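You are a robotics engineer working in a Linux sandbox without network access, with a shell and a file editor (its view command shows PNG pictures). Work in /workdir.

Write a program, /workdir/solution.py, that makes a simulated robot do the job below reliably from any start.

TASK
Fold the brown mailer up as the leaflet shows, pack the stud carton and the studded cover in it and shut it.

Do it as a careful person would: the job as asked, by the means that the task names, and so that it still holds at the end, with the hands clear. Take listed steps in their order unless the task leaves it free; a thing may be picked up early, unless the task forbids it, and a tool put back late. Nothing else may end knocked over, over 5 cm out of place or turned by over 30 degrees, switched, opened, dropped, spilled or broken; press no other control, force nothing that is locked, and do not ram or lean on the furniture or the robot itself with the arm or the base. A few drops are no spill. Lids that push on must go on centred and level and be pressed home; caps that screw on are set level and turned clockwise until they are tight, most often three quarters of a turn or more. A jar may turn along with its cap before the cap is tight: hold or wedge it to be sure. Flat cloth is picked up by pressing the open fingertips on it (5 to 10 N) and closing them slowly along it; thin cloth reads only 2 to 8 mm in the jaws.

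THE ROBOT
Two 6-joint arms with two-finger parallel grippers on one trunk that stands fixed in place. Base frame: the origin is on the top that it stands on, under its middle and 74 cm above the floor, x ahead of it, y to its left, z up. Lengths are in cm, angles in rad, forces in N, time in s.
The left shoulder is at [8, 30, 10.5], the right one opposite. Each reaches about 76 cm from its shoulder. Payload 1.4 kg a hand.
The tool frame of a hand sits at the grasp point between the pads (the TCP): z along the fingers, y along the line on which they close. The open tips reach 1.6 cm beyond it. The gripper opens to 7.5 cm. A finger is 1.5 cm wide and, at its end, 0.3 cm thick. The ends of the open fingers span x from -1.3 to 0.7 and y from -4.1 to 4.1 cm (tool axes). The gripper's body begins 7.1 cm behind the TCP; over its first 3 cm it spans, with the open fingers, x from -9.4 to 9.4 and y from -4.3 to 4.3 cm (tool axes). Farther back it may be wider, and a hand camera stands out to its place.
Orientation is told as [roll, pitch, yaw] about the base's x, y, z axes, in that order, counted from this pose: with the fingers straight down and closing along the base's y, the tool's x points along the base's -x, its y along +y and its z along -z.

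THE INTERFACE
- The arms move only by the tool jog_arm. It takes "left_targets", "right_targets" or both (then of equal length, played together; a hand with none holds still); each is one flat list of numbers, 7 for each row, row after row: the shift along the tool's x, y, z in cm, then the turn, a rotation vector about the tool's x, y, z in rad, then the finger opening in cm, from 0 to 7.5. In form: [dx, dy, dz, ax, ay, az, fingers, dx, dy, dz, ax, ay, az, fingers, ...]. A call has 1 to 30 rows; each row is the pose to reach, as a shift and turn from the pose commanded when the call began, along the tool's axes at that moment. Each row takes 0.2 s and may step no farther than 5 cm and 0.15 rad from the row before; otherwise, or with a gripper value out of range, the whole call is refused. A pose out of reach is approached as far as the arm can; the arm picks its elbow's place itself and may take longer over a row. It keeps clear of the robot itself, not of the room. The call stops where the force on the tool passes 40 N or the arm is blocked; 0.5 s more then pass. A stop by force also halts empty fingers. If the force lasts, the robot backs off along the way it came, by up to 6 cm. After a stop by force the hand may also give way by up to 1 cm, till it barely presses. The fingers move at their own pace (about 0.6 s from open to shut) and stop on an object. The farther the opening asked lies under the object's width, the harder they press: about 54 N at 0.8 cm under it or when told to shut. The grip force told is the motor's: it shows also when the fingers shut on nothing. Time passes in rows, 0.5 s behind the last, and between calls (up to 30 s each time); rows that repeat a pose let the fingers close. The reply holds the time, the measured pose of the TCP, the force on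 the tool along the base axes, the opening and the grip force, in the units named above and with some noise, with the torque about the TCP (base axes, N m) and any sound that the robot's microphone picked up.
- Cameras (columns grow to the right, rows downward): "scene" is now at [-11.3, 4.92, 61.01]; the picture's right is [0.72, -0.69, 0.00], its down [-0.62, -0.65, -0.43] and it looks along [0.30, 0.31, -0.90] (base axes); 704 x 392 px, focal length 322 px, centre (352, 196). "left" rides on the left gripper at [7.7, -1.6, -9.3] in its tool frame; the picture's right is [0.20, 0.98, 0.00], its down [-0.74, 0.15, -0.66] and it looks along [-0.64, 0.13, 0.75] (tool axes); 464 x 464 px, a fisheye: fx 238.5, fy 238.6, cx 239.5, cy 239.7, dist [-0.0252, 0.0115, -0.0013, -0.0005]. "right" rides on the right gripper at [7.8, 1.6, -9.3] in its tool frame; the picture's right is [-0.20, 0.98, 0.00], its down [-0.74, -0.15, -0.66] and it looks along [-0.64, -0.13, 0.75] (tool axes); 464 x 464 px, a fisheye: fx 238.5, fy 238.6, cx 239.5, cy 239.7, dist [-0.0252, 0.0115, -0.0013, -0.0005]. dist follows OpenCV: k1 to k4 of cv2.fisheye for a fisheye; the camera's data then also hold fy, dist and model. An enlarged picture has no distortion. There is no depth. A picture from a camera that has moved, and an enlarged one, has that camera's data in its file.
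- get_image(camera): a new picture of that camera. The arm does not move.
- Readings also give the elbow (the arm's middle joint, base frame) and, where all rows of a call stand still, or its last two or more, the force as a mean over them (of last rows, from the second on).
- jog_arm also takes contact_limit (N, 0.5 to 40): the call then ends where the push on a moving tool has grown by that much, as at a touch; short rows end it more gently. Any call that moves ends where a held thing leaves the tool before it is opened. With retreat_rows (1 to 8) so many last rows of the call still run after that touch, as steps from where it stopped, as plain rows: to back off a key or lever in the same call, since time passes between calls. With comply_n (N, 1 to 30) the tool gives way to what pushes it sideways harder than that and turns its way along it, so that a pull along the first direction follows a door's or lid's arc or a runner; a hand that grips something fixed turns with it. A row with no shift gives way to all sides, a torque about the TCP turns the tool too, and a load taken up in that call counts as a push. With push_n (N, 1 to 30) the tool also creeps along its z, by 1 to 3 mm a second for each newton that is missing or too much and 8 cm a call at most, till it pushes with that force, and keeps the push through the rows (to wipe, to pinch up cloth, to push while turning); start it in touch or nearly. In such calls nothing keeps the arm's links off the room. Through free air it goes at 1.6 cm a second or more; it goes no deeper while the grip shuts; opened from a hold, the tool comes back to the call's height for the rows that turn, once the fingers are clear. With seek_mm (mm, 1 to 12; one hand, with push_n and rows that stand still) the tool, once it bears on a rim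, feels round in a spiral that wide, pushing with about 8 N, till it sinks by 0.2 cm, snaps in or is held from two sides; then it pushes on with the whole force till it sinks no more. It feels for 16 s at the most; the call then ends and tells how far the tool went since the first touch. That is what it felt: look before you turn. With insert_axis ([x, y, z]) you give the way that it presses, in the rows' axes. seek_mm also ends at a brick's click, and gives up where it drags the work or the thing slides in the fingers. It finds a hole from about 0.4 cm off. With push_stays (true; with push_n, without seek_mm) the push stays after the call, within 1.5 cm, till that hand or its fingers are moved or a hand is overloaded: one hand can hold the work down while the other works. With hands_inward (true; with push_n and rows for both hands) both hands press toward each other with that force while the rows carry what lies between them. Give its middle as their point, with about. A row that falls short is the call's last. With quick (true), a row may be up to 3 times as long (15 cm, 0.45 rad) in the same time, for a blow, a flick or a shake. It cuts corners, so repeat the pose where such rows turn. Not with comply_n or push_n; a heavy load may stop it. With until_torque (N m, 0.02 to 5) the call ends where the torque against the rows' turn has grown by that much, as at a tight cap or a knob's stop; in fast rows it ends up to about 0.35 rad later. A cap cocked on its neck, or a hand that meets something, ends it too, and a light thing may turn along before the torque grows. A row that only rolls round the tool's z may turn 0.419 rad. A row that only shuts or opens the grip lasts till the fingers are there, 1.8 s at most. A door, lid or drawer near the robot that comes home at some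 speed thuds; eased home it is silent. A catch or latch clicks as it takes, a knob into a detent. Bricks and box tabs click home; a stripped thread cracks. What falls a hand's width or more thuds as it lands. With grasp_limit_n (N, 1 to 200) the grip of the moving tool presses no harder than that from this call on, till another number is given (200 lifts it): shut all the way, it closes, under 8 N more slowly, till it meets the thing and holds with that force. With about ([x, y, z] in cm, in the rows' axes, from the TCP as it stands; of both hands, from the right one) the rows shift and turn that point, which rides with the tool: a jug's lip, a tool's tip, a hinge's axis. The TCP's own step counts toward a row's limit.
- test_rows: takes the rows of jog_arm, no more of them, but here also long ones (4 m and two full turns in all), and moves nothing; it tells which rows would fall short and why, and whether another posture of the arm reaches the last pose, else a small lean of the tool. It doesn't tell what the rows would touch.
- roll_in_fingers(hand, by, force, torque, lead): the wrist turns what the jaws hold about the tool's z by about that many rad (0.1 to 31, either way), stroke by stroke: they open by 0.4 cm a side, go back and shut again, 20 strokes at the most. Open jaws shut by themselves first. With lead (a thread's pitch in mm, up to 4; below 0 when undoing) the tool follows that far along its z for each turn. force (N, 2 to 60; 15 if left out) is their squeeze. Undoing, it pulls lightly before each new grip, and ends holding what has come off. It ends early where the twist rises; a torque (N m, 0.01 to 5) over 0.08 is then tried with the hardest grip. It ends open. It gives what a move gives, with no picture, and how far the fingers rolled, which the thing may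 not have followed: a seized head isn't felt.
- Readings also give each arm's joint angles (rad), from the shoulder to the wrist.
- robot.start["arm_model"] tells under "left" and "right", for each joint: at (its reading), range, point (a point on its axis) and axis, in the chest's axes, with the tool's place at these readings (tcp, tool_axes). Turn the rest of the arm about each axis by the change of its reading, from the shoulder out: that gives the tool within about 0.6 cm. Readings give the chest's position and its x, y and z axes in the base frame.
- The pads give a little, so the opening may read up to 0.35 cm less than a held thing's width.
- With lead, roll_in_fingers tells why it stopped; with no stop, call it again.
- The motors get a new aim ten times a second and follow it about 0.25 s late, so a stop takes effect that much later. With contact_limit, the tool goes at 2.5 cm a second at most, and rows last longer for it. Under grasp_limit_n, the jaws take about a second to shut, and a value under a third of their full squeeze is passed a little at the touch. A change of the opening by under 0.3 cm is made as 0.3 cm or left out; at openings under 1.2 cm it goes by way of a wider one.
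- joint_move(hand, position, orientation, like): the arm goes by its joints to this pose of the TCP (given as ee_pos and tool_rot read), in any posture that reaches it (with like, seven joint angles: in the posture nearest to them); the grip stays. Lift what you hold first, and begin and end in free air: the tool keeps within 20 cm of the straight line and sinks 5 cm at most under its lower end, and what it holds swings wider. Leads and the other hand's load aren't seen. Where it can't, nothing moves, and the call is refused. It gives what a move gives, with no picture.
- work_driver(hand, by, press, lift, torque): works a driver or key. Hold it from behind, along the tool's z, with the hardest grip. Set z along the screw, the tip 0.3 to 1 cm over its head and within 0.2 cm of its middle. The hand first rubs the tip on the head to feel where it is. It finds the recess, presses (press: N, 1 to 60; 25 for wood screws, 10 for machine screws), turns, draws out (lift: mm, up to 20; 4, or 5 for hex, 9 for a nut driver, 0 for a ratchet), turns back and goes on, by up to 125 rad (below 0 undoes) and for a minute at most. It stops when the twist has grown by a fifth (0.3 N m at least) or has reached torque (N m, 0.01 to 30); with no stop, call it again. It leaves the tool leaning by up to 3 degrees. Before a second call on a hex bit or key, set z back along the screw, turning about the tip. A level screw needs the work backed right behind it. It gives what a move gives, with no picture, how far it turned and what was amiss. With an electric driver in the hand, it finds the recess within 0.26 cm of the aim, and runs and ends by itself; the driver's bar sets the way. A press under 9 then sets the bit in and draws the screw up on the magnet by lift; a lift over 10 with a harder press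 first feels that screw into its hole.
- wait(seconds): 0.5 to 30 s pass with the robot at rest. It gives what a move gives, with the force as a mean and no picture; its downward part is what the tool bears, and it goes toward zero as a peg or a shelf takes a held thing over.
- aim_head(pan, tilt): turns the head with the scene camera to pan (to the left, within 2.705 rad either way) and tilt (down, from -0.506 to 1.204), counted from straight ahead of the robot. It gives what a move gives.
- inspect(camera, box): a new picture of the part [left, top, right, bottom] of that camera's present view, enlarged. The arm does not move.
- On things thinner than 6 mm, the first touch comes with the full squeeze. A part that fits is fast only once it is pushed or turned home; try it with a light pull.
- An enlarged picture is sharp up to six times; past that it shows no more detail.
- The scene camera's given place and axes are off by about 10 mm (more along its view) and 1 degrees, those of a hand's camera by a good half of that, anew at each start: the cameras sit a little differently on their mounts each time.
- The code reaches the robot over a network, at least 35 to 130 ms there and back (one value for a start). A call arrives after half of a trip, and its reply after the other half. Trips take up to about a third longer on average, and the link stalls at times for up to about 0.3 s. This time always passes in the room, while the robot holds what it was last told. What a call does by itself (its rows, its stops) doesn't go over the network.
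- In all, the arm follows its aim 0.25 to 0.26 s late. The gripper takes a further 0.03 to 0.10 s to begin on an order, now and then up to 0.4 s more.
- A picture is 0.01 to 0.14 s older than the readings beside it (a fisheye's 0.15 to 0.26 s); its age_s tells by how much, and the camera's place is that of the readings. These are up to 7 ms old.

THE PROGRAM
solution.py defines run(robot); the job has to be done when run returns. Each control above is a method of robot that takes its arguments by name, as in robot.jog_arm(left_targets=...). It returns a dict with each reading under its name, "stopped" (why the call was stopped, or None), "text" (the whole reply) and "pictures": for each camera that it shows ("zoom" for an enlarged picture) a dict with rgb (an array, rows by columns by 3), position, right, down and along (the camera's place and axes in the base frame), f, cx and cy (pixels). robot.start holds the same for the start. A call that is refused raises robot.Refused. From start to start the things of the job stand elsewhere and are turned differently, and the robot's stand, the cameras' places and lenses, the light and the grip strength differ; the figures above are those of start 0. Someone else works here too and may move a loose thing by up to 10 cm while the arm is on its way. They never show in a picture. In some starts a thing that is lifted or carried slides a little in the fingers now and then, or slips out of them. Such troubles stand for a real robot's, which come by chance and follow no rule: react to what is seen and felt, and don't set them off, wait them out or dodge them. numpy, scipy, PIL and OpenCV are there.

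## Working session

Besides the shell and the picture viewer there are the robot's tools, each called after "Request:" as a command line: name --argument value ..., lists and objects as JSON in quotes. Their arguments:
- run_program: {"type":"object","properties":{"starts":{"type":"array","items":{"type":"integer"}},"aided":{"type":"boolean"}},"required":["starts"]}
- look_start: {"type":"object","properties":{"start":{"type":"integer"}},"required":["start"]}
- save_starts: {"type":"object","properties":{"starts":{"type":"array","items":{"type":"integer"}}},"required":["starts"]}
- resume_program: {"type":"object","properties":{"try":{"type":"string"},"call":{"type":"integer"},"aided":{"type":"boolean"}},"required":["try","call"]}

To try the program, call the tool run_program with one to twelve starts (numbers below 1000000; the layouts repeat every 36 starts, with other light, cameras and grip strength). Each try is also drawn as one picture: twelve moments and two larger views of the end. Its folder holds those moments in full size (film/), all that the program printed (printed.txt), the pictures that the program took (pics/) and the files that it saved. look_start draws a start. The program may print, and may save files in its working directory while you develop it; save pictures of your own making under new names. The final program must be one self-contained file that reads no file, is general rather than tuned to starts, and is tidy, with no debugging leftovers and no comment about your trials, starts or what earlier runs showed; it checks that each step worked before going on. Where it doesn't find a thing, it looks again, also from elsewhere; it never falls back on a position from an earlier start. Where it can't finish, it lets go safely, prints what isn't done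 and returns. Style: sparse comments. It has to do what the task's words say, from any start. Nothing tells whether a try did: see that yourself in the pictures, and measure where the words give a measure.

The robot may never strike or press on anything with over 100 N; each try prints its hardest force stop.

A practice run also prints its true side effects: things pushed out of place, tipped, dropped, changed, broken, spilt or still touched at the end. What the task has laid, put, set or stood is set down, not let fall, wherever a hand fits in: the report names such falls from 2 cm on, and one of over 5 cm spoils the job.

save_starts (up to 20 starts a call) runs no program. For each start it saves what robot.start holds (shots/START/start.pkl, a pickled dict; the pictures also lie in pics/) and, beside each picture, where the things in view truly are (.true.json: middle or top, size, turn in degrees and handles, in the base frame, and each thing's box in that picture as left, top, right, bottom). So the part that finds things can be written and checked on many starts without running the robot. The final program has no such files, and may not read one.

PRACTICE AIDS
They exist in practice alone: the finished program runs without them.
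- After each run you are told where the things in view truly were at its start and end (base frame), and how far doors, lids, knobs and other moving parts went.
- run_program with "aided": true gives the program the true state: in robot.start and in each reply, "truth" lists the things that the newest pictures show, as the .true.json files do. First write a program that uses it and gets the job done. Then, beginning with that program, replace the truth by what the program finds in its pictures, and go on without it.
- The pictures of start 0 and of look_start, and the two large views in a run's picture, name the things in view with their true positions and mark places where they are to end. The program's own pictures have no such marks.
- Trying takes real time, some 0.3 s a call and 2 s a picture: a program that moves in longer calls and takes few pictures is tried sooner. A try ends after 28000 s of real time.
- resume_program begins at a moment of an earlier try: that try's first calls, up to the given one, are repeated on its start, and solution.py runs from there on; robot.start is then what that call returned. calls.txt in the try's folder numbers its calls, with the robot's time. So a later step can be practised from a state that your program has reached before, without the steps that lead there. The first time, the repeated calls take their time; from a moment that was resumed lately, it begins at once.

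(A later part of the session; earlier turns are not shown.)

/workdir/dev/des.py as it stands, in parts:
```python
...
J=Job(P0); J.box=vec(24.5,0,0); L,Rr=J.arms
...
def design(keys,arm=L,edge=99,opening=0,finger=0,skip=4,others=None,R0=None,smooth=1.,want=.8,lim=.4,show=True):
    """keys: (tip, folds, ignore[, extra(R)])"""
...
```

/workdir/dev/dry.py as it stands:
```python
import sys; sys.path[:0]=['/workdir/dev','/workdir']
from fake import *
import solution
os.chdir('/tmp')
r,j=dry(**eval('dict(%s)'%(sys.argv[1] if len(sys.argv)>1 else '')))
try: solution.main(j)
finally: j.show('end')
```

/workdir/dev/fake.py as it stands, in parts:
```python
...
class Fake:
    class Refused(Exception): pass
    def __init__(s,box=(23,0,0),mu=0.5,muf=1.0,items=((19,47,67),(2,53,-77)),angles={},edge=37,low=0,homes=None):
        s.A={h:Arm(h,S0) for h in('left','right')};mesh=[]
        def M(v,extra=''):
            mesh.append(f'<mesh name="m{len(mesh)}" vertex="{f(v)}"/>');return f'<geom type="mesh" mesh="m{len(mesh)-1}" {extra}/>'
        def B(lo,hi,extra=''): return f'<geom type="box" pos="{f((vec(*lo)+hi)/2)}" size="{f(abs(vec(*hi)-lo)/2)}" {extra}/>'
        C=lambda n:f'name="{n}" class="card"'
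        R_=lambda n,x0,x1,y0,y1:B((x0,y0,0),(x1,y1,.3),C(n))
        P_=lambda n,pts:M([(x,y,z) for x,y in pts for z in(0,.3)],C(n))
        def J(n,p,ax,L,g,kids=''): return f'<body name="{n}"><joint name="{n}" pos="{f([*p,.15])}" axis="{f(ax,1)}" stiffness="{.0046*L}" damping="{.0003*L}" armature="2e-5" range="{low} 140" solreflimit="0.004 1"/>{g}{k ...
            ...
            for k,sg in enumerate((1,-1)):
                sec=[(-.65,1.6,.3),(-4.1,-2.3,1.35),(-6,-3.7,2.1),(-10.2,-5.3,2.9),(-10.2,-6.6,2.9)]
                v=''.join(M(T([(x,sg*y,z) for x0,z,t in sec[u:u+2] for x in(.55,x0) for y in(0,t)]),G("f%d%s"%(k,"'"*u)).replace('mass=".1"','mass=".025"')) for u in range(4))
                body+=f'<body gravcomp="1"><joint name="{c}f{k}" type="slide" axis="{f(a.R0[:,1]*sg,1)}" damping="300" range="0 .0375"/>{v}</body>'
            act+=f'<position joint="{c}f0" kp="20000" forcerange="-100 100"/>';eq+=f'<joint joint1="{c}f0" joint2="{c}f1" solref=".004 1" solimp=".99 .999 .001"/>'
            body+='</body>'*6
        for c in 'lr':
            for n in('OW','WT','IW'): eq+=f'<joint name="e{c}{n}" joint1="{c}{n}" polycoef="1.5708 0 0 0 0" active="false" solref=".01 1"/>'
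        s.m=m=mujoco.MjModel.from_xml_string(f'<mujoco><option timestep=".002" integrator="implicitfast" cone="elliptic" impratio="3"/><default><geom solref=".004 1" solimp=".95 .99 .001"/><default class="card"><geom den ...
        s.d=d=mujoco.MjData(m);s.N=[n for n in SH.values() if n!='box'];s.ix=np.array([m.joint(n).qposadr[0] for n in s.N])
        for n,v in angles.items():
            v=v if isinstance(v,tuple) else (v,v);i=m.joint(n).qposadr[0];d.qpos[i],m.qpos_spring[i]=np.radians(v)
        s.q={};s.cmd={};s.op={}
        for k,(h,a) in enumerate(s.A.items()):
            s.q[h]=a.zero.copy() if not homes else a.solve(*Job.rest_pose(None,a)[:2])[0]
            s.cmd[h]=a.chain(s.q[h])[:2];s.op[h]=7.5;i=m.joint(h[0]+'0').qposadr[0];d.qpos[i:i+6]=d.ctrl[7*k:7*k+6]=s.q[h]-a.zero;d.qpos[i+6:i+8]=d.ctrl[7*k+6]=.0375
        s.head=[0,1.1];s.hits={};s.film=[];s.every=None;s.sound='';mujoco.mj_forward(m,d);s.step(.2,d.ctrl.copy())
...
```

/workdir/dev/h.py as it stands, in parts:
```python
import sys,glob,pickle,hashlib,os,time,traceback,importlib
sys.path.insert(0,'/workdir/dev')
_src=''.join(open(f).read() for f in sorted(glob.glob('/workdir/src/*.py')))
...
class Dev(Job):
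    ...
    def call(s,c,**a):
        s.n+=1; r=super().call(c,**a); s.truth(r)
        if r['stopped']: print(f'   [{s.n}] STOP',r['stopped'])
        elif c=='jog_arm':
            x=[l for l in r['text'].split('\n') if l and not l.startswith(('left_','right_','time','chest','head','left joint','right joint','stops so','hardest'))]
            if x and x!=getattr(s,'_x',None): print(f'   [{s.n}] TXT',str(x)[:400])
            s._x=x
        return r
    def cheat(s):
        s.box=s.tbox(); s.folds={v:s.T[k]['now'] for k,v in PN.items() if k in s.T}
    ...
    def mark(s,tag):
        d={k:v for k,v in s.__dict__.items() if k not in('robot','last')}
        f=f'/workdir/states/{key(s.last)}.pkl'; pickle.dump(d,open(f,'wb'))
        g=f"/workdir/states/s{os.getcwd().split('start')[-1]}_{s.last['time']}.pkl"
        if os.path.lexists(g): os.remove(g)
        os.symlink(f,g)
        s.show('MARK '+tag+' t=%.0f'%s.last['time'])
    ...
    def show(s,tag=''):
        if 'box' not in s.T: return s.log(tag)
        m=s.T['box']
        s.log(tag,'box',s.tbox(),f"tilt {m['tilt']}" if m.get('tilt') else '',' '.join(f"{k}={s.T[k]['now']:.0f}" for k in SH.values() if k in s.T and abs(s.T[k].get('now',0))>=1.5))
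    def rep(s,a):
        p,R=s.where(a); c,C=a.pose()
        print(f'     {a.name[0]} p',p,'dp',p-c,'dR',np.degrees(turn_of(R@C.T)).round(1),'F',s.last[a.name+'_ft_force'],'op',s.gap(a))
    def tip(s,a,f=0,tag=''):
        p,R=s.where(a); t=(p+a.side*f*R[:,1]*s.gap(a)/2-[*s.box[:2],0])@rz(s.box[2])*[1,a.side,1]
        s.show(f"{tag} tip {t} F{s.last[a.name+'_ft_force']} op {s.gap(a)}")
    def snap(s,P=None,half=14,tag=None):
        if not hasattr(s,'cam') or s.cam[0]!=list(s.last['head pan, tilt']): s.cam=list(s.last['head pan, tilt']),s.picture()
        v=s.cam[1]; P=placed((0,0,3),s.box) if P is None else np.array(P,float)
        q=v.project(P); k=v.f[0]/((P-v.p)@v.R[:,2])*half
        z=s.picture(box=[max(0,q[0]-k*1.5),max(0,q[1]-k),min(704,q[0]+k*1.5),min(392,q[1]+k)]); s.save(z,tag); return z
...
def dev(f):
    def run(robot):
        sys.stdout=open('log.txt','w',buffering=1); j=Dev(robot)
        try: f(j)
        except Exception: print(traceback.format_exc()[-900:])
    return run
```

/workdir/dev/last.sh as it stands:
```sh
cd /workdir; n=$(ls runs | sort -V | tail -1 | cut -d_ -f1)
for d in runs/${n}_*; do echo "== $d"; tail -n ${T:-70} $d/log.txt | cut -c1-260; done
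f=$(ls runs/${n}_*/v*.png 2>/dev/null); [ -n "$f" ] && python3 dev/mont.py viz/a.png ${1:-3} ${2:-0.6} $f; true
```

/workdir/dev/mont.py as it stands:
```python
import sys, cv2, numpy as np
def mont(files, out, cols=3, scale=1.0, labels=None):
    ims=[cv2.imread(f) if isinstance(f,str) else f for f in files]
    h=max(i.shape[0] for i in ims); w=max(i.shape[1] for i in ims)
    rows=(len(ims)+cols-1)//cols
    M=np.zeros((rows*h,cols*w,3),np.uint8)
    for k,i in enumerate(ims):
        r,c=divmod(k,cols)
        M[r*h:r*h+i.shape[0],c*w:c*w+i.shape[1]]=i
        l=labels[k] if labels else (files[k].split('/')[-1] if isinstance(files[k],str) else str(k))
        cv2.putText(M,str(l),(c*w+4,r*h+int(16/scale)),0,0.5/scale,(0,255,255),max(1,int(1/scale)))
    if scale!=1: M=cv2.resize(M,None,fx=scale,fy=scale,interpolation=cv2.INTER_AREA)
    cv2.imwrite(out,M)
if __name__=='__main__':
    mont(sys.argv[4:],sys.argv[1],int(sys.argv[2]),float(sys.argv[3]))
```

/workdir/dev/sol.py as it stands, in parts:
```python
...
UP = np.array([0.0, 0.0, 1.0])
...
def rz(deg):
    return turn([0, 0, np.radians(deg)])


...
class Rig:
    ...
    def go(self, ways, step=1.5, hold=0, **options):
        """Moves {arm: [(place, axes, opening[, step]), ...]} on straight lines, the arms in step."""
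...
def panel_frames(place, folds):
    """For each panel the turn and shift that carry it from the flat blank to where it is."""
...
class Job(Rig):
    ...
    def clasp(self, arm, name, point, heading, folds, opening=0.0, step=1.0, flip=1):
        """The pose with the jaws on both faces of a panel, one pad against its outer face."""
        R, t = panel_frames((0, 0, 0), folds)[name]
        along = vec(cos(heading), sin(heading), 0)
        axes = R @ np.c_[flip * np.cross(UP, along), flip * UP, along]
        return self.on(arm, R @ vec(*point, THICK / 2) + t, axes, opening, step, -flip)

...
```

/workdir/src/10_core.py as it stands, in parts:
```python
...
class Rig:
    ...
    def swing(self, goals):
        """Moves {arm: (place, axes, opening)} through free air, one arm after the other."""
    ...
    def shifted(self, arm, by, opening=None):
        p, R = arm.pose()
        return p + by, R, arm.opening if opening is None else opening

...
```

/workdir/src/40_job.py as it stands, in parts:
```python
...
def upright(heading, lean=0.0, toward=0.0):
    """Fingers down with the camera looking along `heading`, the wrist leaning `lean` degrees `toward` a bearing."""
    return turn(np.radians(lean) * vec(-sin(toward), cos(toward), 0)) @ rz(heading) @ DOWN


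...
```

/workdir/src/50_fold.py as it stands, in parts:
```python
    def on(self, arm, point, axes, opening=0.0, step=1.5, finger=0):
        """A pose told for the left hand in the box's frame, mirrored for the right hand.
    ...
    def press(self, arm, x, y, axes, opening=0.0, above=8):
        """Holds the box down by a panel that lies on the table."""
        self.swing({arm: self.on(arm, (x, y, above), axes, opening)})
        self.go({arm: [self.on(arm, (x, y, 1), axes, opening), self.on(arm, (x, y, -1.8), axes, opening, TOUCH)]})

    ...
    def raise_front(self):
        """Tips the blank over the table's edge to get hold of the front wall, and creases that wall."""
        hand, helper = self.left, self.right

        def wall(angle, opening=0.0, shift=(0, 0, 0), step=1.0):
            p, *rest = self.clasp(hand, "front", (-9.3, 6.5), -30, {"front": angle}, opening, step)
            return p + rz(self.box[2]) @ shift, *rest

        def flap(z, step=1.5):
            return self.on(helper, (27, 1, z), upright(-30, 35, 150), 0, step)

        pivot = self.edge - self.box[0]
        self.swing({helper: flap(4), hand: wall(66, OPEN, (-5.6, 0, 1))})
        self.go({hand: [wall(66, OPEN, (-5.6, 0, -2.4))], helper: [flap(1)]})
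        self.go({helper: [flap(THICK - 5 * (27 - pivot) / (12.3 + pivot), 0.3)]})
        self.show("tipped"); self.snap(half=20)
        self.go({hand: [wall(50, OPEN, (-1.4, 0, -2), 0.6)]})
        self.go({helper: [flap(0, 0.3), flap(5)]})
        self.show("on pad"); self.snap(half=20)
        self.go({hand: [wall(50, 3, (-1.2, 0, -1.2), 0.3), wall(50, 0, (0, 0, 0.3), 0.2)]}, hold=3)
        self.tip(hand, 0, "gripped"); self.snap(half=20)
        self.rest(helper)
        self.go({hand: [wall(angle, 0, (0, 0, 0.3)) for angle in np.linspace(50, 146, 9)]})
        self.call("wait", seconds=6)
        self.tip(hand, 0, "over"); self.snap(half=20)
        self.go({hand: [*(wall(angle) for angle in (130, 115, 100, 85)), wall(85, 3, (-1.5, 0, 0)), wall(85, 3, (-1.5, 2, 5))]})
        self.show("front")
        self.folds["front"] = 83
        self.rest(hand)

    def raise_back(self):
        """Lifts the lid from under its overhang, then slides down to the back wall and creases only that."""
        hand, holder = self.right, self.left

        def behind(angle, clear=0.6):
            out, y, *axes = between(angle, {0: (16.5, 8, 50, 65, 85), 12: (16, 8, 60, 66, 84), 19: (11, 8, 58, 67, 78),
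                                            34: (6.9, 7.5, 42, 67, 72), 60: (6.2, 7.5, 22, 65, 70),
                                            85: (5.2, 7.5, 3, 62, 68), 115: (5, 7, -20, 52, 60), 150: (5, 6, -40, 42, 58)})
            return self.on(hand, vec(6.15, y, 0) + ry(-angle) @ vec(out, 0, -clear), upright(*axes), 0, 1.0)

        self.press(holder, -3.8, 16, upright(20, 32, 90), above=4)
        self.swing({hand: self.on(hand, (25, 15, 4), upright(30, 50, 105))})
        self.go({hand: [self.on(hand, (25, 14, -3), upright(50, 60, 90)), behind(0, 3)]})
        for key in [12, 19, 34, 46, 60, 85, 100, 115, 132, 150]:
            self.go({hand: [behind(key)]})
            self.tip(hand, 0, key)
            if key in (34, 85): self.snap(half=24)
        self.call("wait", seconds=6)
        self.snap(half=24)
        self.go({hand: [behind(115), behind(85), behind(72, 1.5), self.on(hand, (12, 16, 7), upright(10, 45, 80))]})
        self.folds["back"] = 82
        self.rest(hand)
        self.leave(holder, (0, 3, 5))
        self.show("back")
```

Request:
resume_program --try "031_start13" --call 145 --aided true

```text
start 13: the program ran to its end; ended at 400 s after 48 calls; force stops 0; side effects: none; picture: runs/039_start13/film.png
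truly, at the start (base frame, cm): brown mailer middle [21.8, 1.4, 0.2], turned 79.0 degrees; stud carton middle [9.1, 60.9, 1.0], turned -2.0 degrees; brown mailer inside top [21.4, 1.5, 0.3], turned 79.0 degrees; studded cover middle [19.3, 36.6, 0.9], turned -129.0 degrees; brown mailer left front ear middle [28.2, -13.3, 0.2], turned to -0.0 degrees (shut 90.0, open 0.0); brown mailer left inner wall middle [17.9, -18.8, 0.2], turned to 0.0 degrees (shut 90.0, open 0.0); brown mailer left wall top middle [18.6, -15.6, 0.2], turned to 0.0 degrees (shut 90.0, open 0.0); brown mailer left outer wall middle [19.2, -12.2, 0.2], turned to 0.0 degrees (shut 90.0, open 0.0); brown mailer front wall middle [30.8, -0.3, 0.2], turned to 0.0 degrees (shut 90.0, open 0.0); brown mailer left back ear middle [10.4, -9.9, 0.2], turned to 0.0 degrees (shut 90.0, open 0.0); brown mailer right inner wall middle [25.6, 21.7, 0.2], turned to 0.0 degrees (shut 90.0, open 0.0); brown mailer back wall middle [12.7, 3.1, 0.2], turned to -0.0 degrees (shut 90.0, open 0.0); brown mailer right front ear middle [33.2, 12.7, 0.2], turned to -0.0 degrees (shut 90.0, open 0.0); brown mailer right wall top middle [25.0, 18.4, 0.2], turned to 0.0 degrees (shut 90.0, open 0.0)
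truly, at the end (base frame, cm): brown mailer middle [22.9, -0.9, 0.5], turned -99.0 degrees; stud carton middle [9.1, 60.9, 1.0], turned -2.0 degrees; brown mailer inside top [23.3, -1.0, 0.7], turned -99.0 degrees; studded cover middle [19.3, 36.6, 0.9], turned -129.0 degrees; brown mailer right inner wall middle [19.7, -21.3, 0.6], turned to 0.2 degrees (shut 90.0, open 0.0); brown mailer left inner wall middle [26.1, 19.3, 1.3], turned to 0.7 degrees (shut 90.0, open 0.0); brown mailer right wall top middle [20.2, -18.0, 0.5], turned to 0.7 degrees (shut 90.0, open 0.0); brown mailer left wall top middle [25.6, 16.1, 0.6], turned to 12.2 degrees (shut 90.0, open 0.0); brown mailer right back ear middle [29.8, -15.4, 0.2], turned to 0.1 degrees (shut 90.0, open 0.0); brown mailer right outer wall middle [20.7, -14.7, 0.5], turned to 0.0 degrees (shut 90.0, open 0.0); brown mailer left front ear middle [18.5, 13.1, 3.8], turned to -1.1 degrees (shut 90.0, open 0.0); brown mailer left outer wall middle [25.0, 12.8, 0.5], turned to -0.0 degrees (shut 90.0, open 0.0); brown mailer right lid wing middle [39.2, -15.6, 0.2], turned to 0.9 degrees (shut 90.0, open 0.0); brown mailer right front ear middle [14.4, -13.0, 3.8], turned to -1.1 degrees (shut 90.0, open 0.0); brown mailer left back ear middle [33.9, 10.7, 0.2], turned to 1.3 degrees (shut 90.0, open 0.0); brown mailer left lid wing middle [42.9, 8.0, 0.1], turned to 0.2 degrees (shut 90.0, open 0.0)
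truly, parts that move: brown mailer left front ear turns from 90 (shut) to 0 (open) degrees: -0 at the start, -5.3 to 0.9 on the way, -1.1 at the end; brown mailer left inner wall turns from 90 (shut) to 0 (open) degrees: 0 at the start, 0 to 4.6 on the way, 0.7 at the end; brown mailer left wall top turns from 90 (shut) to 0 (open) degrees: 0 at the start, 0 to 27.3 on the way, 12.2 at the end; brown mailer left outer wall turns from 90 (shut) to 0 (open) degrees: 0 at the start, -0.1 to 2.2 on the way, -0 at the end; brown mailer front wall turns from 90 (shut) to 0 (open) degrees: 0 at the start, 0 to 138.3 on the way, 80.7 at the end; brown mailer left back ear turns from 90 (shut) to 0 (open) degrees: 0 at the start, 0 to 1.4 on the way, 1.3 at the end; brown mailer right inner wall turns from 90 (shut) to 0 (open) degrees: 0 at the start, 0 to 0.2 on the way, 0.2 at the end; brown mailer back wall turns from 90 (shut) to 0 (open) degrees: -0 at the start, -0.6 to 19 on the way, 3.9 at the end
```

```bash
cd /workdir; sh dev/last.sh 4 0.5
```

```text
== runs/039_start13
     r p [31.77  3.05  0.04] dp [-0.63 -0.32  0.74] dR [-0.2  1.   0.3] F [-3.9, -4.8, -1.0] op 0.0
     r p [31.77  3.05  0.04] dp [-0.66 -0.26  0.74] dR [-0.2  1.   0.3] F [-4.2, -4.1, 1.7] op 0.0
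[153] blank 1.0968620777130127 [26.  1.  0.]
[153] [28.8  3.   0. ] [26.11  0.88  0.08] box [26.1  0.8  0. ]  
[153] MARK placed t=302 box [26.1  0.8  0. ]  
[157] tipped box [26.3  0.8  0. ] tilt 9 LID=-2
[161] on pad box [26.3  0.8  0. ] tilt 7 LID=-2
   [163] TIGHT arms 20.5 trunk 0.0
[163] gripped tip [-7.52  6.38  3.69] F[-0.1, -0.6, -1.3] op 0.41 box [27.7  0.7  0. ] tilt 5 FW=37 BW=3
   [165] TIGHT arms 23.9 trunk 0.1
   [166] TIGHT arms 29.8 trunk 0.1
[167] over tip [-3.1   6.18  2.84] F[-2.9, 0.6, 3.3] op 0.38 box [26.5  0.3  0. ] tilt 1 FW=138 lFE=-5 rFE=-5
[169] front box [25.9  0.6  0. ]  FW=81
[170] MARK front t=358 box [25.9  0.6  0. ]  FW=81
[175] 12 tip [21.94  8.36  1.94] F[3.4, -0.9, -2.4] op 0.0 box [26.1 -0.6  1. ] tilt 7 FW=81 BW=4 lOW=2 lWT=5 LID=2 rWG=5
[176] 19 tip [16.73  8.04  2.34] F[3.0, -0.8, -0.5] op 0.0 box [25.1 -0.8 -2. ] tilt 9 FW=81 BW=5 lOW=2 lWT=7 LID=4 rWG=3
[177] 34 tip [12.38  7.67  2.77] F[5.2, -0.4, -2.4] op 0.0 box [24.5 -0.7 -4. ] tilt 14 FW=81 BW=5 lOW=2 lWT=10 LID=3 rWG=2
[179] 46 tip [11.32  7.68  3.72] F[5.6, -1.1, -3.3] op 0.0 box [24.1 -0.6 -6. ] tilt 17 FW=81 BW=5 lOW=2 lWT=13 lIW=2 LID=3 rWG=2
[180] 60 tip [9.95 7.7  4.57] F[4.3, -0.9, -1.9] op 0.0 box [23.7 -0.4 -7. ] tilt 20 FW=81 BW=4 lOW=2 lWT=15 lIW=4 LID=3 rWG=2
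[181] 85 tip [7.35 7.62 4.65] F[7.7, -0.8, -2.5] op 0.0 box [23.3 -0.1 -9. ] tilt 24 FW=81 BW=4 lOW=2 lWT=17 lIW=5 LID=2 rWG=2
[183] 100 tip [6.08 7.41 4.69] F[0.8, -1.5, -1.1] op 0.0 box [23.2  0.2 -9. ] tilt 26 FW=81 BW=4 lOW=2 lWT=20 lIW=4 LID=2 rWG=2
[184] 115 tip [4.91 7.24 4.49] F[2.7, -1.6, -3.6] op 0.0 box [23.2  0.3 -9. ] tilt 28 FW=81 BW=7 lOW=2 lWT=22 lIW=4 LID=4
[185] 132 tip [3.97 7.05 3.85] F[5.8, -1.9, -1.4] op 0.0 box [ 22.9   0.8 -11. ] tilt 31 FW=81 BW=9 lOW=2 lWT=27 lIW=3 LID=5
   [186] TXT ['the right forearm leant on something, up to 9 N']
[186] 150 tip [4.51 7.   3.41] F[7.9, -4.6, 1.1] op 0.0 box [ 22.3   0.7 -12. ] tilt 30 FW=81 BW=18 lOW=2 lWT=27 lIW=2 LID=9
   [189] TXT ['the right forearm leant on something, up to 8 N']
[192] back box [22.9 -0.9 -9. ] tilt 3 FW=81 BW=4 lWT=12
[192] MARK back t=400 box [22.9 -0.9 -9. ] tilt 3 FW=81 BW=4 lWT=12
```

View /workdir/viz/a.png

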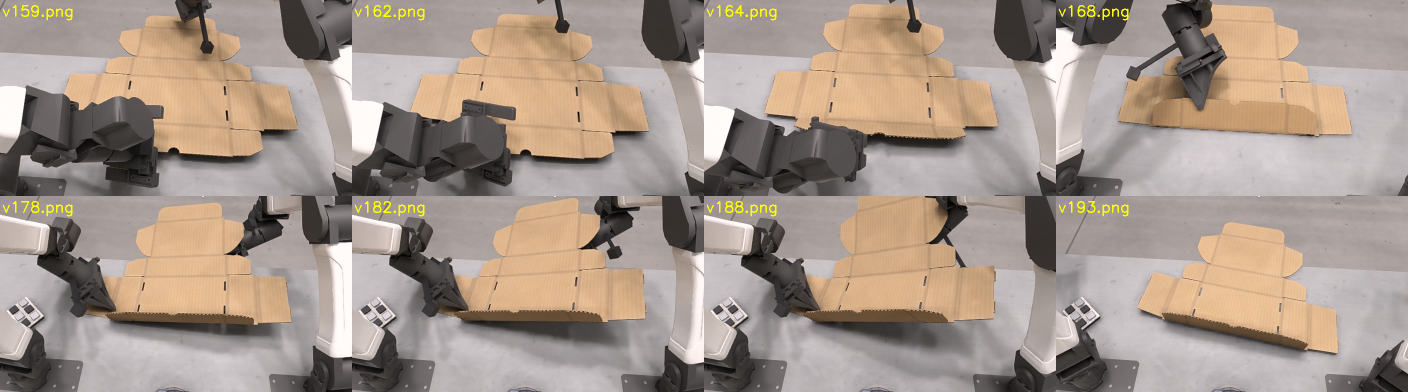

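```bash
cd /workdir; sed -n 165,172p runs/039_start13/calls.txt | cut -c1-200
cat > solution.py <<'E'
import sys; sys.path.insert(0,'/workdir/dev')
from h import *
def main(j):
    j.cheat();hand=j.left
    def wall(angle, opening=0.0, shift=(0, 0, 0), step=1.0):
        p, *rest = j.clasp(hand, "front", (-9.3, 6.5), -30, {"front": angle}, opening, step)
        return p + rz(j.box[2]) @ shift, *rest
    j.swing({hand:wall(82,3,(-1.5,2,6))}); j.go({hand:[wall(82,3,(-1.5,0,0))]})
    def sweep(op):
        for a in (82,100,120,135,120,100,82):
            j.go({hand:[wall(a,0,(0,0,op))]},hold=4); j.show(f"{a} M {j.last['left_moment']}"); j.rep(hand)
    sweep(0)
    for z in(3,8,3,0): j.go({hand:[wall(70 if z else 82,0,(0,0,z))]},hold=6); j.show(f"{z} M {j.last['left_moment']}"); j.rep(hand)
    j.go({hand:[wall(82,3,(-1.5,0,0)),wall(82,3,(-1.5,0,6))]}); sweep(6)
run=dev(main)
E
```

```text
165 337.0 s jog_arm
166 342.6 s jog_arm
167 349.2 s wait
168 349.2 s inspect
169 353.8 s jog_arm
170 358.2 s jog_arm
171 361.0 s jog_arm
172 363.3 s jog_arm
```

Request:
resume_program --try "039_start13" --call 170 --aided true

```text
start 13: the program ran to its end; ended at 406 s after 21 calls; force stops 0; side effects: none; picture: runs/040_start13/film.png
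truly, at the start (base frame, cm): brown mailer middle [21.8, 1.4, 0.2], turned 79.0 degrees; stud carton middle [9.1, 60.9, 1.0], turned -2.0 degrees; brown mailer inside top [21.4, 1.5, 0.3], turned 79.0 degrees; studded cover middle [19.3, 36.6, 0.9], turned -129.0 degrees; brown mailer left front ear middle [28.2, -13.3, 0.2], turned to -0.0 degrees (shut 90.0, open 0.0); brown mailer left inner wall middle [17.9, -18.8, 0.2], turned to 0.0 degrees (shut 90.0, open 0.0); brown mailer left wall top middle [18.6, -15.6, 0.2], turned to 0.0 degrees (shut 90.0, open 0.0); brown mailer left outer wall middle [19.2, -12.2, 0.2], turned to 0.0 degrees (shut 90.0, open 0.0); brown mailer front wall middle [30.8, -0.3, 0.2], turned to 0.0 degrees (shut 90.0, open 0.0); brown mailer left back ear middle [10.4, -9.9, 0.2], turned to 0.0 degrees (shut 90.0, open 0.0); brown mailer right inner wall middle [25.6, 21.7, 0.2], turned to 0.0 degrees (shut 90.0, open 0.0); brown mailer back wall middle [12.7, 3.1, 0.2], turned to -0.0 degrees (shut 90.0, open 0.0); brown mailer right front ear middle [33.2, 12.7, 0.2], turned to -0.0 degrees (shut 90.0, open 0.0); brown mailer right wall top middle [25.0, 18.4, 0.2], turned to 0.0 degrees (shut 90.0, open 0.0)
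truly, at the end (base frame, cm): brown mailer middle [25.9, 0.5, 0.2], turned -90.0 degrees; stud carton middle [9.1, 60.9, 1.0], turned -2.0 degrees; brown mailer inside top [26.3, 0.5, 0.3], turned -90.0 degrees; studded cover middle [19.3, 36.6, 0.9], turned -129.0 degrees; brown mailer left front ear middle [19.2, 13.7, 3.0], turned to -1.1 degrees (shut 90.0, open 0.0); brown mailer front wall middle [19.3, 0.5, 3.1], turned to 81.0 degrees (shut 90.0, open 0.0); brown mailer left outer wall middle [25.9, 14.4, 0.2], turned to 0.6 degrees (shut 90.0, open 0.0); brown mailer left wall top middle [25.9, 17.8, 0.2], turned to 0.4 degrees (shut 90.0, open 0.0); brown mailer left inner wall middle [25.9, 21.1, 0.3], turned to -0.0 degrees (shut 90.0, open 0.0); brown mailer left back ear middle [35.0, 13.7, 0.2], turned to 0.5 degrees (shut 90.0, open 0.0); brown mailer back wall middle [35.1, 0.5, 0.2], turned to -0.1 degrees (shut 90.0, open 0.0); brown mailer right front ear middle [19.3, -12.8, 3.0], turned to -1.1 degrees (shut 90.0, open 0.0); brown mailer right outer wall middle [25.9, -13.4, 0.2], turned to 0.1 degrees (shut 90.0, open 0.0); brown mailer left lid wing middle [44.3, 12.5, 0.1], turned to 0.2 degrees (shut 90.0, open 0.0); brown mailer right wall top middle [25.9, -16.8, 0.2], turned to 0.6 degrees (shut 90.0, open 0.0); brown mailer right back ear middle [35.0, -12.7, 0.2], turned to 0.5 degrees (shut 90.0, open 0.0)
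truly, parts that move: brown mailer left front ear turns from 90 (shut) to 0 (open) degrees: -0 at the start, -5.3 to 0.9 on the way, -1.1 at the end; brown mailer left inner wall turns from 90 (shut) to 0 (open) degrees: 0 at the start, 0 to 0 on the way, -0 at the end; brown mailer left wall top turns from 90 (shut) to 0 (open) degrees: 0 at the start, 0 to 0.4 on the way, 0.4 at the end; brown mailer left outer wall turns from 90 (shut) to 0 (open) degrees: 0 at the start, -0.1 to 0.6 on the way, 0.6 at the end; brown mailer front wall turns from 90 (shut) to 0 (open) degrees: 0 at the start, 0 to 138.3 on the way, 81 at the end; brown mailer left back ear turns from 90 (shut) to 0 (open) degrees: 0 at the start, 0 to 0.5 on the way, 0.5 at the end; brown mailer right inner wall turns from 90 (shut) to 0 (open) degrees: 0 at the start, 0 to 0 on the way, -0 at the end; brown mailer back wall turns from 90 (shut) to 0 (open) degrees: -0 at the start, -0.6 to 2.9 on the way, -0.1 at the end
```

```bash
cd /workdir; sh dev/last.sh 4 0.5
```

```text
== runs/040_start13
[173] 82 M [0.02, 0.03, -0.04] box [26.   0.6  0. ]  FW=82
     l p [19.32  7.09  3.32] dp [ 0.01 -0.01  0.05] dR [0.3 0.1 0.3] F [1.3, 1.2, 2.8] op 0.24
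[174] 100 M [0.09, -0.13, 0.01] box [26.1  0.3  0. ]  FW=98
     l p [20.5   6.97  3.39] dp [ 0.2  -0.13  0.14] dR [ 0.  -0.9  0. ] F [-3.3, 1.5, -1.0] op 0.24
[175] 120 M [0.11, -0.12, 0.04] box [26.1  0.3  0. ]  FW=119
     l p [21.46  7.13  2.92] dp [0.13 0.03 0.05] dR [-0.1 -0.5  0. ] F [-3.1, 1.1, 0.1] op 0.24
[176] 135 M [0.1, -0.12, 0.02] box [26.1  0.3  0. ]  FW=133
     l p [22.07  7.14  2.56] dp [0.09 0.04 0.18] dR [ 0.  -0.6 -0.1] F [-4.2, 1.2, 1.3] op 0.24
[177] 120 M [0.13, 0.01, -0.01] box [26.2  0.4  1. ]  FW=120
     l p [21.45  7.01  2.93] dp [ 0.13 -0.09  0.05] dR [-0.1  0.3  0.3] F [3.7, -1.5, 1.9] op 0.24
[178] 100 M [-0.01, 0.01, -0.02] box [26.1  0.5  0. ]  FW=100
     l p [20.42  7.1   3.28] dp [ 0.12 -0.    0.02] dR [ 0.1 -0.2 -0. ] F [3.7, -1.5, 2.9] op 0.24
[179] 82 M [0.08, 0.0, -0.09] box [26.   0.6  0. ]  FW=82
     l p [19.34  7.13  3.36] dp [0.03 0.02 0.09] dR [0.1 0.2 0. ] F [2.9, -2.1, 1.2] op 0.24
[180] 3 M [-0.01, 0.01, -0.05] box [25.9  0.6  0. ] tilt 9 FW=62
     l p [18.68  7.16  6.12] dp [0.01 0.06 0.01] dR [0.  0.5 0.4] F [2.0, -2.0, 0.7] op 0.24
[181] 8 M [-0.01, 0.05, 0.02] box [25.4  0.8  0. ] tilt 22 FW=49
     l p [18.7   7.37 10.74] dp [ 0.03  0.27 -0.37] dR [0.5 0.5 0.4] F [-0.5, 0.0, -1.2] op 0.24
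[182] 3 M [0.0, 0.09, 0.02] box [25.8  0.7  0. ] tilt 8 FW=62
     l p [18.66  7.3   5.9 ] dp [-0.01  0.2  -0.21] dR [0.2 0.4 0.3] F [1.8, 0.6, 1.6] op 0.24
[183] 0 M [0.28, -0.01, 0.12] box [25.9  0.5  0. ] tilt 1 FW=82
     l p [19.37  7.16  3.33] dp [0.06 0.06 0.06] dR [-0.5 -0.3  0.1] F [-2.9, 2.7, 4.1] op 0.24
[185] 82 M [0.07, 0.0, 0.03] box [25.9  0.5  0. ]  FW=81
     l p [19.43  7.07  9.53] dp [ 0.12 -0.03  0.26] dR [-0.4 -0.1 -0.1] F [-0.1, -2.5, 1.0] op 0.0
[186] 100 M [-0.01, -0.1, 0.06] box [25.9  0.5  0. ]  FW=81
     l p [20.35  7.01  9.24] dp [ 0.05 -0.09 -0.01] dR [-0.4 -0.5  0.1] F [-3.8, 0.5, -3.1] op 0.0
[187] 120 M [0.03, -0.03, 0.02] box [25.9  0.5  0. ]  FW=81
     l p [21.32  7.03  8.92] dp [-0.01 -0.07  0.05] dR [-0.3 -0.2 -0.1] F [-3.1, 0.8, -1.1] op 0.0
[188] 135 M [0.03, -0.08, 0.01] box [25.9  0.5  0. ]  FW=81
     l p [22.08  6.97  8.4 ] dp [ 0.1  -0.13  0.02] dR [-0.1 -0.6 -0.3] F [-2.6, 0.7, 0.1] op 0.0
[189] 120 M [-0.03, 0.02, -0.02] box [25.9  0.5  0. ]  FW=81
     l p [21.26  7.15  8.74] dp [-0.06  0.05 -0.13] dR [0.2 0.7 0.4] F [3.0, -1.3, 0.1] op 0.0
[190] 100 M [-0.01, 0.07, -0.04] box [25.9  0.5  0. ]  FW=81
     l p [20.23  7.25  9.3 ] dp [-0.07  0.15  0.05] dR [0.1 0.3 0.2] F [2.6, -0.9, 1.4] op 0.0
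[191] 82 M [0.07, 0.04, -0.05] box [25.9  0.5  0. ]  FW=81
     l p [19.26  7.33  9.34] dp [-0.05  0.23  0.07] dR [0.2 0.4 0.3] F [1.1, -0.8, 1.2] op 0.0
```

```bash
cd /workdir; sed -i 's/density="150"/density="90"/; s/mu=0.5,muf=1.0/mu=0.5,muf=0.72/' dev/fake.py; cat > /tmp/w3.py <<'E'
import sys; sys.path.insert(0,'/workdir/dev')
from des import *
for box in((27,3,0),(35,3,0)):
  J.box=vec(*box);print(box)
  for R0 in((0,40,90),(-60,40,110)):
      design([(vec(-1,7,.3),{'front':83,'back':112},('floor',),lambda R:2*(1+R[2,2]))],R0=R0,want=.8)
E
python3 /tmp/w3.py | grep -v ^cost
```

```text
(27, 3, 0)
[-1.   7.   0.3] (-11, 60, 107) q [ 14.  -5. 161. -18.  42.  22.] miss 0.0 lim 13 table 0.8 trunk 17.2 own 7.0 {'floor': 0.7, ('back ear', 1): -1.0, ('outer', 1): 0.7, ('wing', 1): -1.3}
[-1.   7.   0.3] (-111, 45, 100) q [ 33. -19. 155.  10.  59. -68.] miss 0.0 lim 19 table 1.4 trunk 15.6 own 12.9 {'front': 0.4, 'flap': 0.7, ('front ear', 1): -0.0, ('wing', 1): 0.5}
(35, 3, 0)
[-1.   7.   0.3] (-12, 61, 104) q [  9.  13. 140.  -9.  36.  15.] miss 0.0 lim 33 table 0.7 trunk 21.5 own 13.1 {'floor': 0.6, ('back ear', 1): -1.1, ('outer', 1): 0.6, ('wing', 1): -1.3}
[-1.   7.   0.3] (-105, 44, 104) q [ 25.  -1. 140.  10.  57. -71.] miss 0.0 lim 34 table 1.6 trunk 19.7 own 19.6 {'front': 0.4, ('front ear', 1): -0.3, ('wing', 1): 0.4}
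```

```bash
cd /workdir; python3 - <<'E'
s=open('src/50_fold.py').read()
a=s.index("        self.press(holder, -3.8");b=s.index('        self.call("wait", seconds=6)\n        self.snap(half=24)')
s=s[:a]+'''        self.press(holder, -1, 6, upright(-95, 34, 115), above=9)
        self.swing({hand: self.on(hand, (25, 15, 4), upright(30, 50, 105))})
        self.go({hand: [self.on(hand, (25, 14, -3), upright(50, 60, 90)), behind(0, 3)]})
        for key in [12, 19, 34, 46, 60, 85, 104]:
            self.go({hand: [behind(key)]})
            self.tip(hand, 0, key)
            if key in (34, 104): self.snap(half=24)
        self.call("wait", seconds=5)
        self.go({hand: [behind(85), behind(60), behind(50)]})
        self.show("eased")
        self.folds["back"] = 55
        self.go({holder: [self.shifted(holder, 3 * UP)]})
        self.press(holder, -2.5, 15, upright(20, 34, 92), above=3)
        for key in [60, 85, 115, 132, 152]:
            self.go({hand: [behind(key)]})
            self.tip(hand, 0, key)
'''+s[b:]
open('src/50_fold.py','w').write(s)
E
cat > solution.py <<'E'
import sys; sys.path.insert(0,'/workdir/dev')
from h import *
def main(j):
    j.cheat(); j.raise_back(); j.mark('back'); j.snap(half=24)
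run=dev(main)
E
python3 dev/dry.py "box=(26,.6,0),edge=38,angles={'FW':83}" 2>&1 | cut -c1-220
```

```text
[5] t=15.5 12 tip [21.84  7.91  2.71] F[0, 0, 0] op -0.0 box [25.6 -0.7  1.1]  FW=115 BW=11 lFE=2 LID=7 rWG=16
        hits l.palm/FW:22.7 l.f1''/FW:3.2 l.f1'''/FW:4.5 l.f1/floor:5.1 l.palm/lFE:1.4 r.f1'''/rWG:0.6 r.f0/LID:0.0
[6] t=17.2 19 tip [18.8   8.13  3.11] F[0, 0, 0] op 0.0 box [25.5 -0.8  1.2]  FW=115 BW=14 lFE=2 LID=12 rWG=15
        hits l.f1/floor:5.4 l.palm/FW:3.3 l.f1''/FW:1.5 l.f1'''/FW:1.5 l.palm/lFE:1.7 r.f1'''/rWG:0.4 r.f1''/rWG:0.1 r.f0''/rWG:0.2 r.f0'''/rWG:0.2 r.wm/table:5.9
[7] t=18.7 34 tip [13.75  7.69  4.37] F[0, 0, 0] op -0.0 box [25.5 -0.8  1.2]  FW=115 BW=29 lFE=2 LID=19 rWG=10
        hits r.wm/table:12.8 l.f1/floor:5.7 l.palm/FW:2.5 l.f1''/FW:1.3 l.f1'''/FW:1.3 l.palm/lFE:1.8 r.f0''/rWG:0.9 r.f0'''/rWG:0.6 r.f0'/LID:1.5 r.f0'/rWG:0.7
[8] t=19.6 46 tip [11.28  7.59  4.25] F[0, 0, 0] op -0.0 box [25.4 -0.9  1.2]  FW=115 BW=43 lFE=2 LID=9 rWG=6
        hits l.f1/floor:6.0 l.palm/FW:2.2 l.f1''/FW:1.2 l.f1'''/FW:1.2 l.palm/lFE:1.8 r.f1/LID:0.8 r.f1/rWG:0.8 r.f1''/rWG:0.2
[9] t=20.5 60 tip [10.    7.54  5.16] F[0, 0, 0] op -0.0 box [25.4 -0.9  1.2]  FW=115 BW=54 lFE=2 LID=6 rWG=6
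        hits l.f1/floor:6.3 l.palm/FW:2.0 l.f1''/FW:1.0 l.f1'''/FW:1.0 l.palm/lFE:1.7 r.f1/LID:1.0 r.f1/rWG:0.4 r.f1''/rWG:0.0
[10] t=21.8 85 tip [7.56 7.48 5.31] F[0, 0, 0] op -0.01 box [25.4 -0.9  1.1]  FW=115 BW=75 lFE=2 LID=6 rWG=6
        hits l.f1/floor:6.7 l.palm/FW:1.8 l.f1''/FW:1.0 l.f1'''/FW:1.0 l.palm/lFE:1.6 r.f1/LID:1.7 r.f1/BW:1.8 r.f0/BW:0.1
[11] t=22.9 104 tip [5.93 7.22 5.24] F[0, 0, 0] op -0.0 box [25.3 -0.9  1.1]  FW=115 BW=92 lFE=2 LID=6 rWG=4
        hits l.f1/floor:7.2 l.palm/FW:1.6 l.f1''/FW:0.7 l.f1'''/FW:0.7 l.palm/lFE:1.4 r.f1/BW:1.8 r.cam/rWG:0.1
[13] t=30.2 eased box [25.2 -1.   0.9]  FW=115 BW=46 lFE=2 LID=3 rWG=6
        hits l.f1/floor:7.9 l.palm/FW:1.6 l.f1''/FW:0.5 l.f1'''/FW:0.5 l.palm/lFE:1.1 r.f1/BW:1.6 r.cam/rWG:0.1 r.f0/BW:1.2 r.f0/LID:0.2 r.f1/LID:0.2 r.f1/rWG:0.0
[17] t=39.6 60 tip [9.8  7.5  5.09] F[0, 0, 0] op -0.0 box [25.3 -1.3  0.4]  FW=83 BW=53 lWT=2 LID=4 rWG=6
        hits l.f1/floor:7.2 l.palm/FW:1.2 l.f1''/FW:0.4 l.f1'''/FW:0.4 l.palm/lFE:1.8 r.f1/rWG:0.1 r.f1/LID:0.3 l.f0/lWT:4.8 l.f0/lOW:20.2 r.f1'/rWG:0.1 r.f1'/LID:0.2
[18] t=40.9 85 tip [7.4  7.5  5.22] F[0, 0, 0] op 0.0 box [25.1 -1.3 -0.1]  FW=83 BW=73 lWT=2 LID=6 rWG=6
        hits r.f1/LID:0.6 l.f0/lOW:15.3 r.f1/BW:0.7 r.f0/BW:0.7
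[19] t=42.2 115 tip [5.09 7.04 5.02] F[0, 0, 0] op -0.0 box [25.  -1.3 -0.7]  FW=83 BW=96 lWT=2
        hits r.f0/BW:3.0 l.f0/lOW:15.3 r.f1/BW:0.2 r.cam/rWG:0.6
[20] t=43.1 132 tip [4.66 6.72 4.85] F[0, 0, 0] op -0.01 box [24.9 -1.3 -1. ]  FW=83 BW=100
        hits r.f0/BW:6.3 r.cam/rWG:2.4 l.f0/lOW:15.3
[21] t=44.0 152 tip [4.36 6.34 4.51] F[0, 0, 0] op -0.02 box [24.8 -1.2 -1. ]  FW=83 BW=104 lWT=2
        hits r.f0/BW:10.3 r.cam/rWG:4.5 l.f0/lOW:15.6 r.stalk/rWG:3.5
[26] t=60.4 back box [23.2 -0.5 -6. ]  FW=83 BW=53 LID=4 rWG=6
        hits r.f0/BW:9.0 r.cam/rWG:4.7 r.stalk/rWG:3.4 l.f0/lOW:15.6
[26] t=60.4 back box [23.2 -0.5 -6. ]  FW=83 BW=53 LID=4 rWG=6
[26] t=60.4 end box [23.2 -0.5 -6. ]  FW=83 BW=53 LID=4 rWG=6
```

```bash
cd /workdir; cat > /tmp/w3.py <<'E'
import sys; sys.path.insert(0,'/workdir/dev')
from des import *
for box,edge in(((27,-3,0),38),((35,-3,0),46)):
  J.box=vec(*box);print(box,edge);keys=[]
  for a,r,y,lag,w in[(18,11,8,0,30),(36,7,7.5,0,25),(60,6.2,7.5,0,10),(85,5.2,7.5,0,0),(100,5.2,7.5,0,0),(115,5,7,10,0),(150,5,6,20,0)]:
    p=vec(6.15,y,0)+ry(-a)@vec(r,0,-.6)
    W=np.vstack([PANEL_POINTS[n]@fr[n][0].T+fr[n][1] for l in(0,10,20,30) for fr in[panel_frames((0,0,0),{'back':a-l})] for n in(('wing',1),('back ear',1),'lid')])
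    keys.append((p,{'front':83,'back':a-lag,('wing',1):w},() if a<70 else('back',),lambda R,p=p,W=W:2*np.maximum(vec(4.6,3)-cdist(p+HAND_BALLS[[-1,-2],:3]@R.T,W).min(1),0)))
  design(keys,edge=edge,R0=(50,65,80),want=.3)
E
time python3 /tmp/w3.py
```

```text
(27, -3, 0) 38
[16.8  8.   2.8] (65, 68, 74) q [10. 57. 76. 63. 23. 64.] miss 0.0 lim 20 table 5.2 trunk 22.1 own 34.0 {'lid': 0.3, ('wing', 1): -0.1}
[12.2  7.5  3.6] (53, 67, 70) q [12. 51. 85. 63. 24. 53.] miss 0.0 lim 21 table 2.6 trunk 22.0 own 30.8 {'lid': 0.0, ('wing', 1): -0.1}
[9.8 7.5 5.1] (31, 63, 71) q [14. 43. 91. 57. 27. 38.] miss 0.0 lim 24 table 3.7 trunk 22.0 own 27.7 {'back': 0.5, 'lid': 0.4, ('back ear', 1): 0.7, ('wing', 1): 0.3}
[7.2 7.5 5.1] (11, 62, 72) q [16. 36. 98. 50. 28. 24.] miss 0.0 lim 25 table 4.0 trunk 21.9 own 22.7 {'back': 0.6, ('back ear', 1): 0.6, ('wing', 1): 0.6}
[5.8 7.5 5.2] (-4, 62, 74) q [ 17.  30. 104.  44.  28.  14.] miss 0.0 lim 25 table 4.8 trunk 21.8 own 19.5 {}
[4.6 7.  4.8] (-18, 63, 73) q [ 19.  29. 107.  41.  27.   3.] miss 0.0 lim 24 table 4.8 trunk 21.7 own 17.8 {'back': 0.4, 'lid': 0.4, ('back ear', 1): 0.3, ('wing', 1): 0.4}
[2.1 6.  3. ] (-32, 64, 70) q [ 22.  28. 112.  36.  26.  -7.] miss 0.0 lim 23 table 3.1 trunk 20.7 own 16.4 {'back': 0.3, 'lid': 0.1, ('back ear', 1): 0.3, ('wing', 1): 0.7}
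cost 0.8
(35, -3, 0) 46
[16.8  8.   2.8] (70, 69, 80) q [ 8. 70. 50. 66. 21. 74.] miss 0.0 lim 18 table 4.1 trunk 22.2 own 40.6 {'lid': 0.4, ('wing', 1): -0.1}
[12.2  7.5  3.6] (53, 67, 77) q [10. 61. 63. 64. 23. 57.] miss 0.0 lim 20 table 2.0 trunk 22.1 own 37.3 {'back': 0.6, 'lid': -0.1, ('wing', 1): -0.1}
[9.8 7.5 5.1] (31, 64, 76) q [11. 56. 66. 64. 26. 38.] miss 0.0 lim 23 table 3.4 trunk 22.0 own 33.3 {'back': 0.3, 'lid': 0.3, ('back ear', 1): 0.5, ('wing', 1): 0.1}
[7.2 7.5 5.1] (15, 62, 75) q [13. 50. 73. 62. 28. 25.] miss 0.0 lim 25 table 3.8 trunk 22.0 own 29.3 {'back': 0.4, ('back ear', 1): 0.4, ('wing', 1): 0.5}
[5.8 7.5 5.2] (-1, 62, 76) q [14. 45. 79. 57. 28. 12.] miss 0.0 lim 25 table 4.7 trunk 22.0 own 26.3 {}
[4.6 7.  4.8] (-17, 63, 75) q [15. 43. 82. 54. 27. -1.] miss 0.0 lim 24 table 4.8 trunk 21.9 own 24.4 {'back': 0.3, 'lid': 0.3, ('back ear', 1): 0.2, ('wing', 1): 0.3}
[2.1 6.  3. ] (-31, 64, 71) q [ 18.  43.  86.  53.  26. -14.] miss 0.0 lim 23 table 3.1 trunk 21.8 own 23.1 {'back': 0.2, 'lid': 0.1, ('back ear', 1): 0.3, ('wing', 1): 0.6}
cost 1.3
real	0m1.766s
user	0m1.896s
sys	0m0.056s
```

```bash
cd /workdir; python3 - <<'E'
s=open('src/50_fold.py').read()
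s=s.replace("85: (5.2, 7.5, 3, 62, 68), 115: (5, 7, -20, 52, 60), 150: (5, 6, -40, 42, 58)","85: (5.2, 7.5, 3, 63, 72), 115: (5, 7.5, -22, 63, 73), 160: (5, 7, -36, 62, 70)")
s=s.replace("upright(-95, 34, 115), above=9","upright(-95, 36, 101), above=9").replace("[60, 85, 115, 132, 152]","[60, 85, 115, 135, 157]")
s=s.replace('''        self.go({hand: [*(wall(angle) for angle in (130, 115, 100, 85)), wall(85, 3, (-1.5, 0, 0)), wall(85, 3, (-1.5, 2, 5))]})
''','''        self.go({hand: [wall(angle, 0, (0, 0, 0.3)) for angle in (125, 105, 85)]})
        self.box = vec(self.edge - 9, 3, 0)
        self.go({hand: [wall(83, 0, (0, 0, 0.3)), wall(83), wall(83, 3, (-1.5, 0, 0)), wall(83, 3, (-1.5, 2, 5))]})
''')
open('src/50_fold.py','w').write(s)
E
python3 dev/dry.py "box=(28.5,3,0),edge=38,angles={'FW':83}" 2>&1 | cut -c1-220; sed -i 's/j.cheat(); j.raise_back/j.raise_front(); j.mark("front"); j.cheat(); j.raise_back/' solution.py
```

```text
[5] t=15.9 12 tip [21.82  7.87  2.71] F[0, 0, 0] op -0.0 box [28.7  2.7  0. ]  FW=83 BW=11 LID=7 rWG=16
        hits l.f1/floor:20.6 r.f1'''/rWG:0.7 r.f1''/rWG:0.1 r.f0''/rWG:0.0
[6] t=17.6 19 tip [16.79  8.05  2.98] F[0, 0, 0] op -0.0 box [28.7  2.7  0. ]  FW=83 BW=18 LID=8 rWG=17
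        hits l.f1/floor:9.2 r.f1'''/rWG:0.3 r.f0'/rWG:0.2 r.f1'/rWG:0.4 r.f1''/rWG:0.2 r.f0''/rWG:0.2 r.f0'''/rWG:0.2 r.f1/rWG:0.2
[7] t=19.1 34 tip [13.79  7.87  3.59] F[0, 0, 0] op 0.0 box [28.7  2.7 -0.1]  FW=83 BW=28 LID=12 rWG=10
        hits l.f1/floor:9.2 r.f1''/rWG:0.3 r.f1'/rWG:0.4 r.f1/rWG:0.9 r.wm/table:13.5 r.f0/rWG:0.5 r.f0'/rWG:0.5 r.f0''/rWG:0.3 r.f0'''/rWG:0.2
[8] t=20.0 46 tip [11.31  7.55  4.35] F[0, 0, 0] op -0.0 box [28.7  2.7 -0.1]  FW=83 BW=47 LID=3 rWG=6
        hits r.wm/table:3.5 l.f1/floor:9.3 r.f0/rWG:0.1 r.f0'/rWG:0.1 r.f0''/rWG:0.1 r.f0'''/rWG:0.0 r.f1/LID:1.0 r.f1/rWG:0.8 r.f1'/rWG:0.1
[9] t=20.9 60 tip [10.03  7.53  5.22] F[0, 0, 0] op -0.01 box [28.7  2.7 -0.2]  FW=83 BW=59 rWG=6
        hits l.f1/floor:9.3 r.f1/LID:1.1 r.f1/rWG:0.4 r.f1/BW:1.1
[10] t=22.2 85 tip [7.6  7.51 5.41] F[0, 0, 0] op -0.01 box [28.7  2.7 -0.3]  FW=83 BW=82 LID=3 rWG=6
        hits l.f1/floor:9.3 r.f1/BW:1.9
[11] t=23.3 104 tip [6.48 7.52 5.47] F[0, 0, 0] op 0.0 box [28.6  2.7 -0.5]  FW=83 BW=93 rWG=6
        hits l.f1/floor:9.5 r.f1/BW:2.5 l.wm/FLAP:0.6 r.f0/BW:3.6
[13] t=30.6 eased box [28.4  2.8 -1.3]  FW=83 BW=48 rWG=6
        hits l.f1/floor:9.5 r.f0/BW:3.6 l.wm/FLAP:0.6 r.f1/BW:0.6 r.f1/LID:0.1 r.f1/rWG:0.0
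[17] t=40.0 60 tip [9.82 7.5  5.11] F[0, 0, 0] op -0.0 box [28.5  2.6 -1.4]  FW=83 BW=57 rWG=6
        hits l.f1/floor:9.7 r.f1/LID:0.5 r.f1/rWG:0.1 l.f0/lOW:19.5 r.f1/BW:0.3
[18] t=41.3 85 tip [7.46 7.52 5.29] F[0, 0, 0] op -0.0 box [28.4  2.6 -1.8]  FW=83 BW=78 LID=2 rWG=6
        hits r.f1/BW:0.9 l.f0/lOW:15.4 r.f0/BW:0.2
[19] t=42.8 115 tip [4.97 7.47 5.07] F[0, 0, 0] op 0.0 box [28.3  2.5 -2.3]  FW=83 BW=104 LID=5 rWG=6
        hits r.f0/BW:1.5 r.f1/BW:1.1 l.f0/lOW:15.5
[20] t=43.7 135 tip [3.47 7.27 4.38] F[0, 0, 0] op -0.01 box [28.2  2.6 -2.4]  FW=83 BW=123 LID=7 rWG=6
        hits r.f0/BW:1.5 l.f0/lOW:15.6 r.f1/BW:2.1
[21] t=44.6 157 tip [2.63 6.96 3.55] F[0, 0, 0] op -0.02 box [28.2  2.6 -2.4]  FW=83 BW=138 LID=8 rWG=6
        hits r.f1/BW:4.9 l.f0/lOW:15.5
[26] t=61.2 back box [27.8  2.6 -3.6]  FW=83 BW=79 LID=3 rWG=6
        hits r.f1/BW:4.6 l.f0/lOW:15.4 r.f0/BW:1.1
[26] t=61.2 back box [27.8  2.6 -3.6]  FW=83 BW=79 LID=3 rWG=6
[26] t=61.2 end box [27.8  2.6 -3.6]  FW=83 BW=79 LID=3 rWG=6
```

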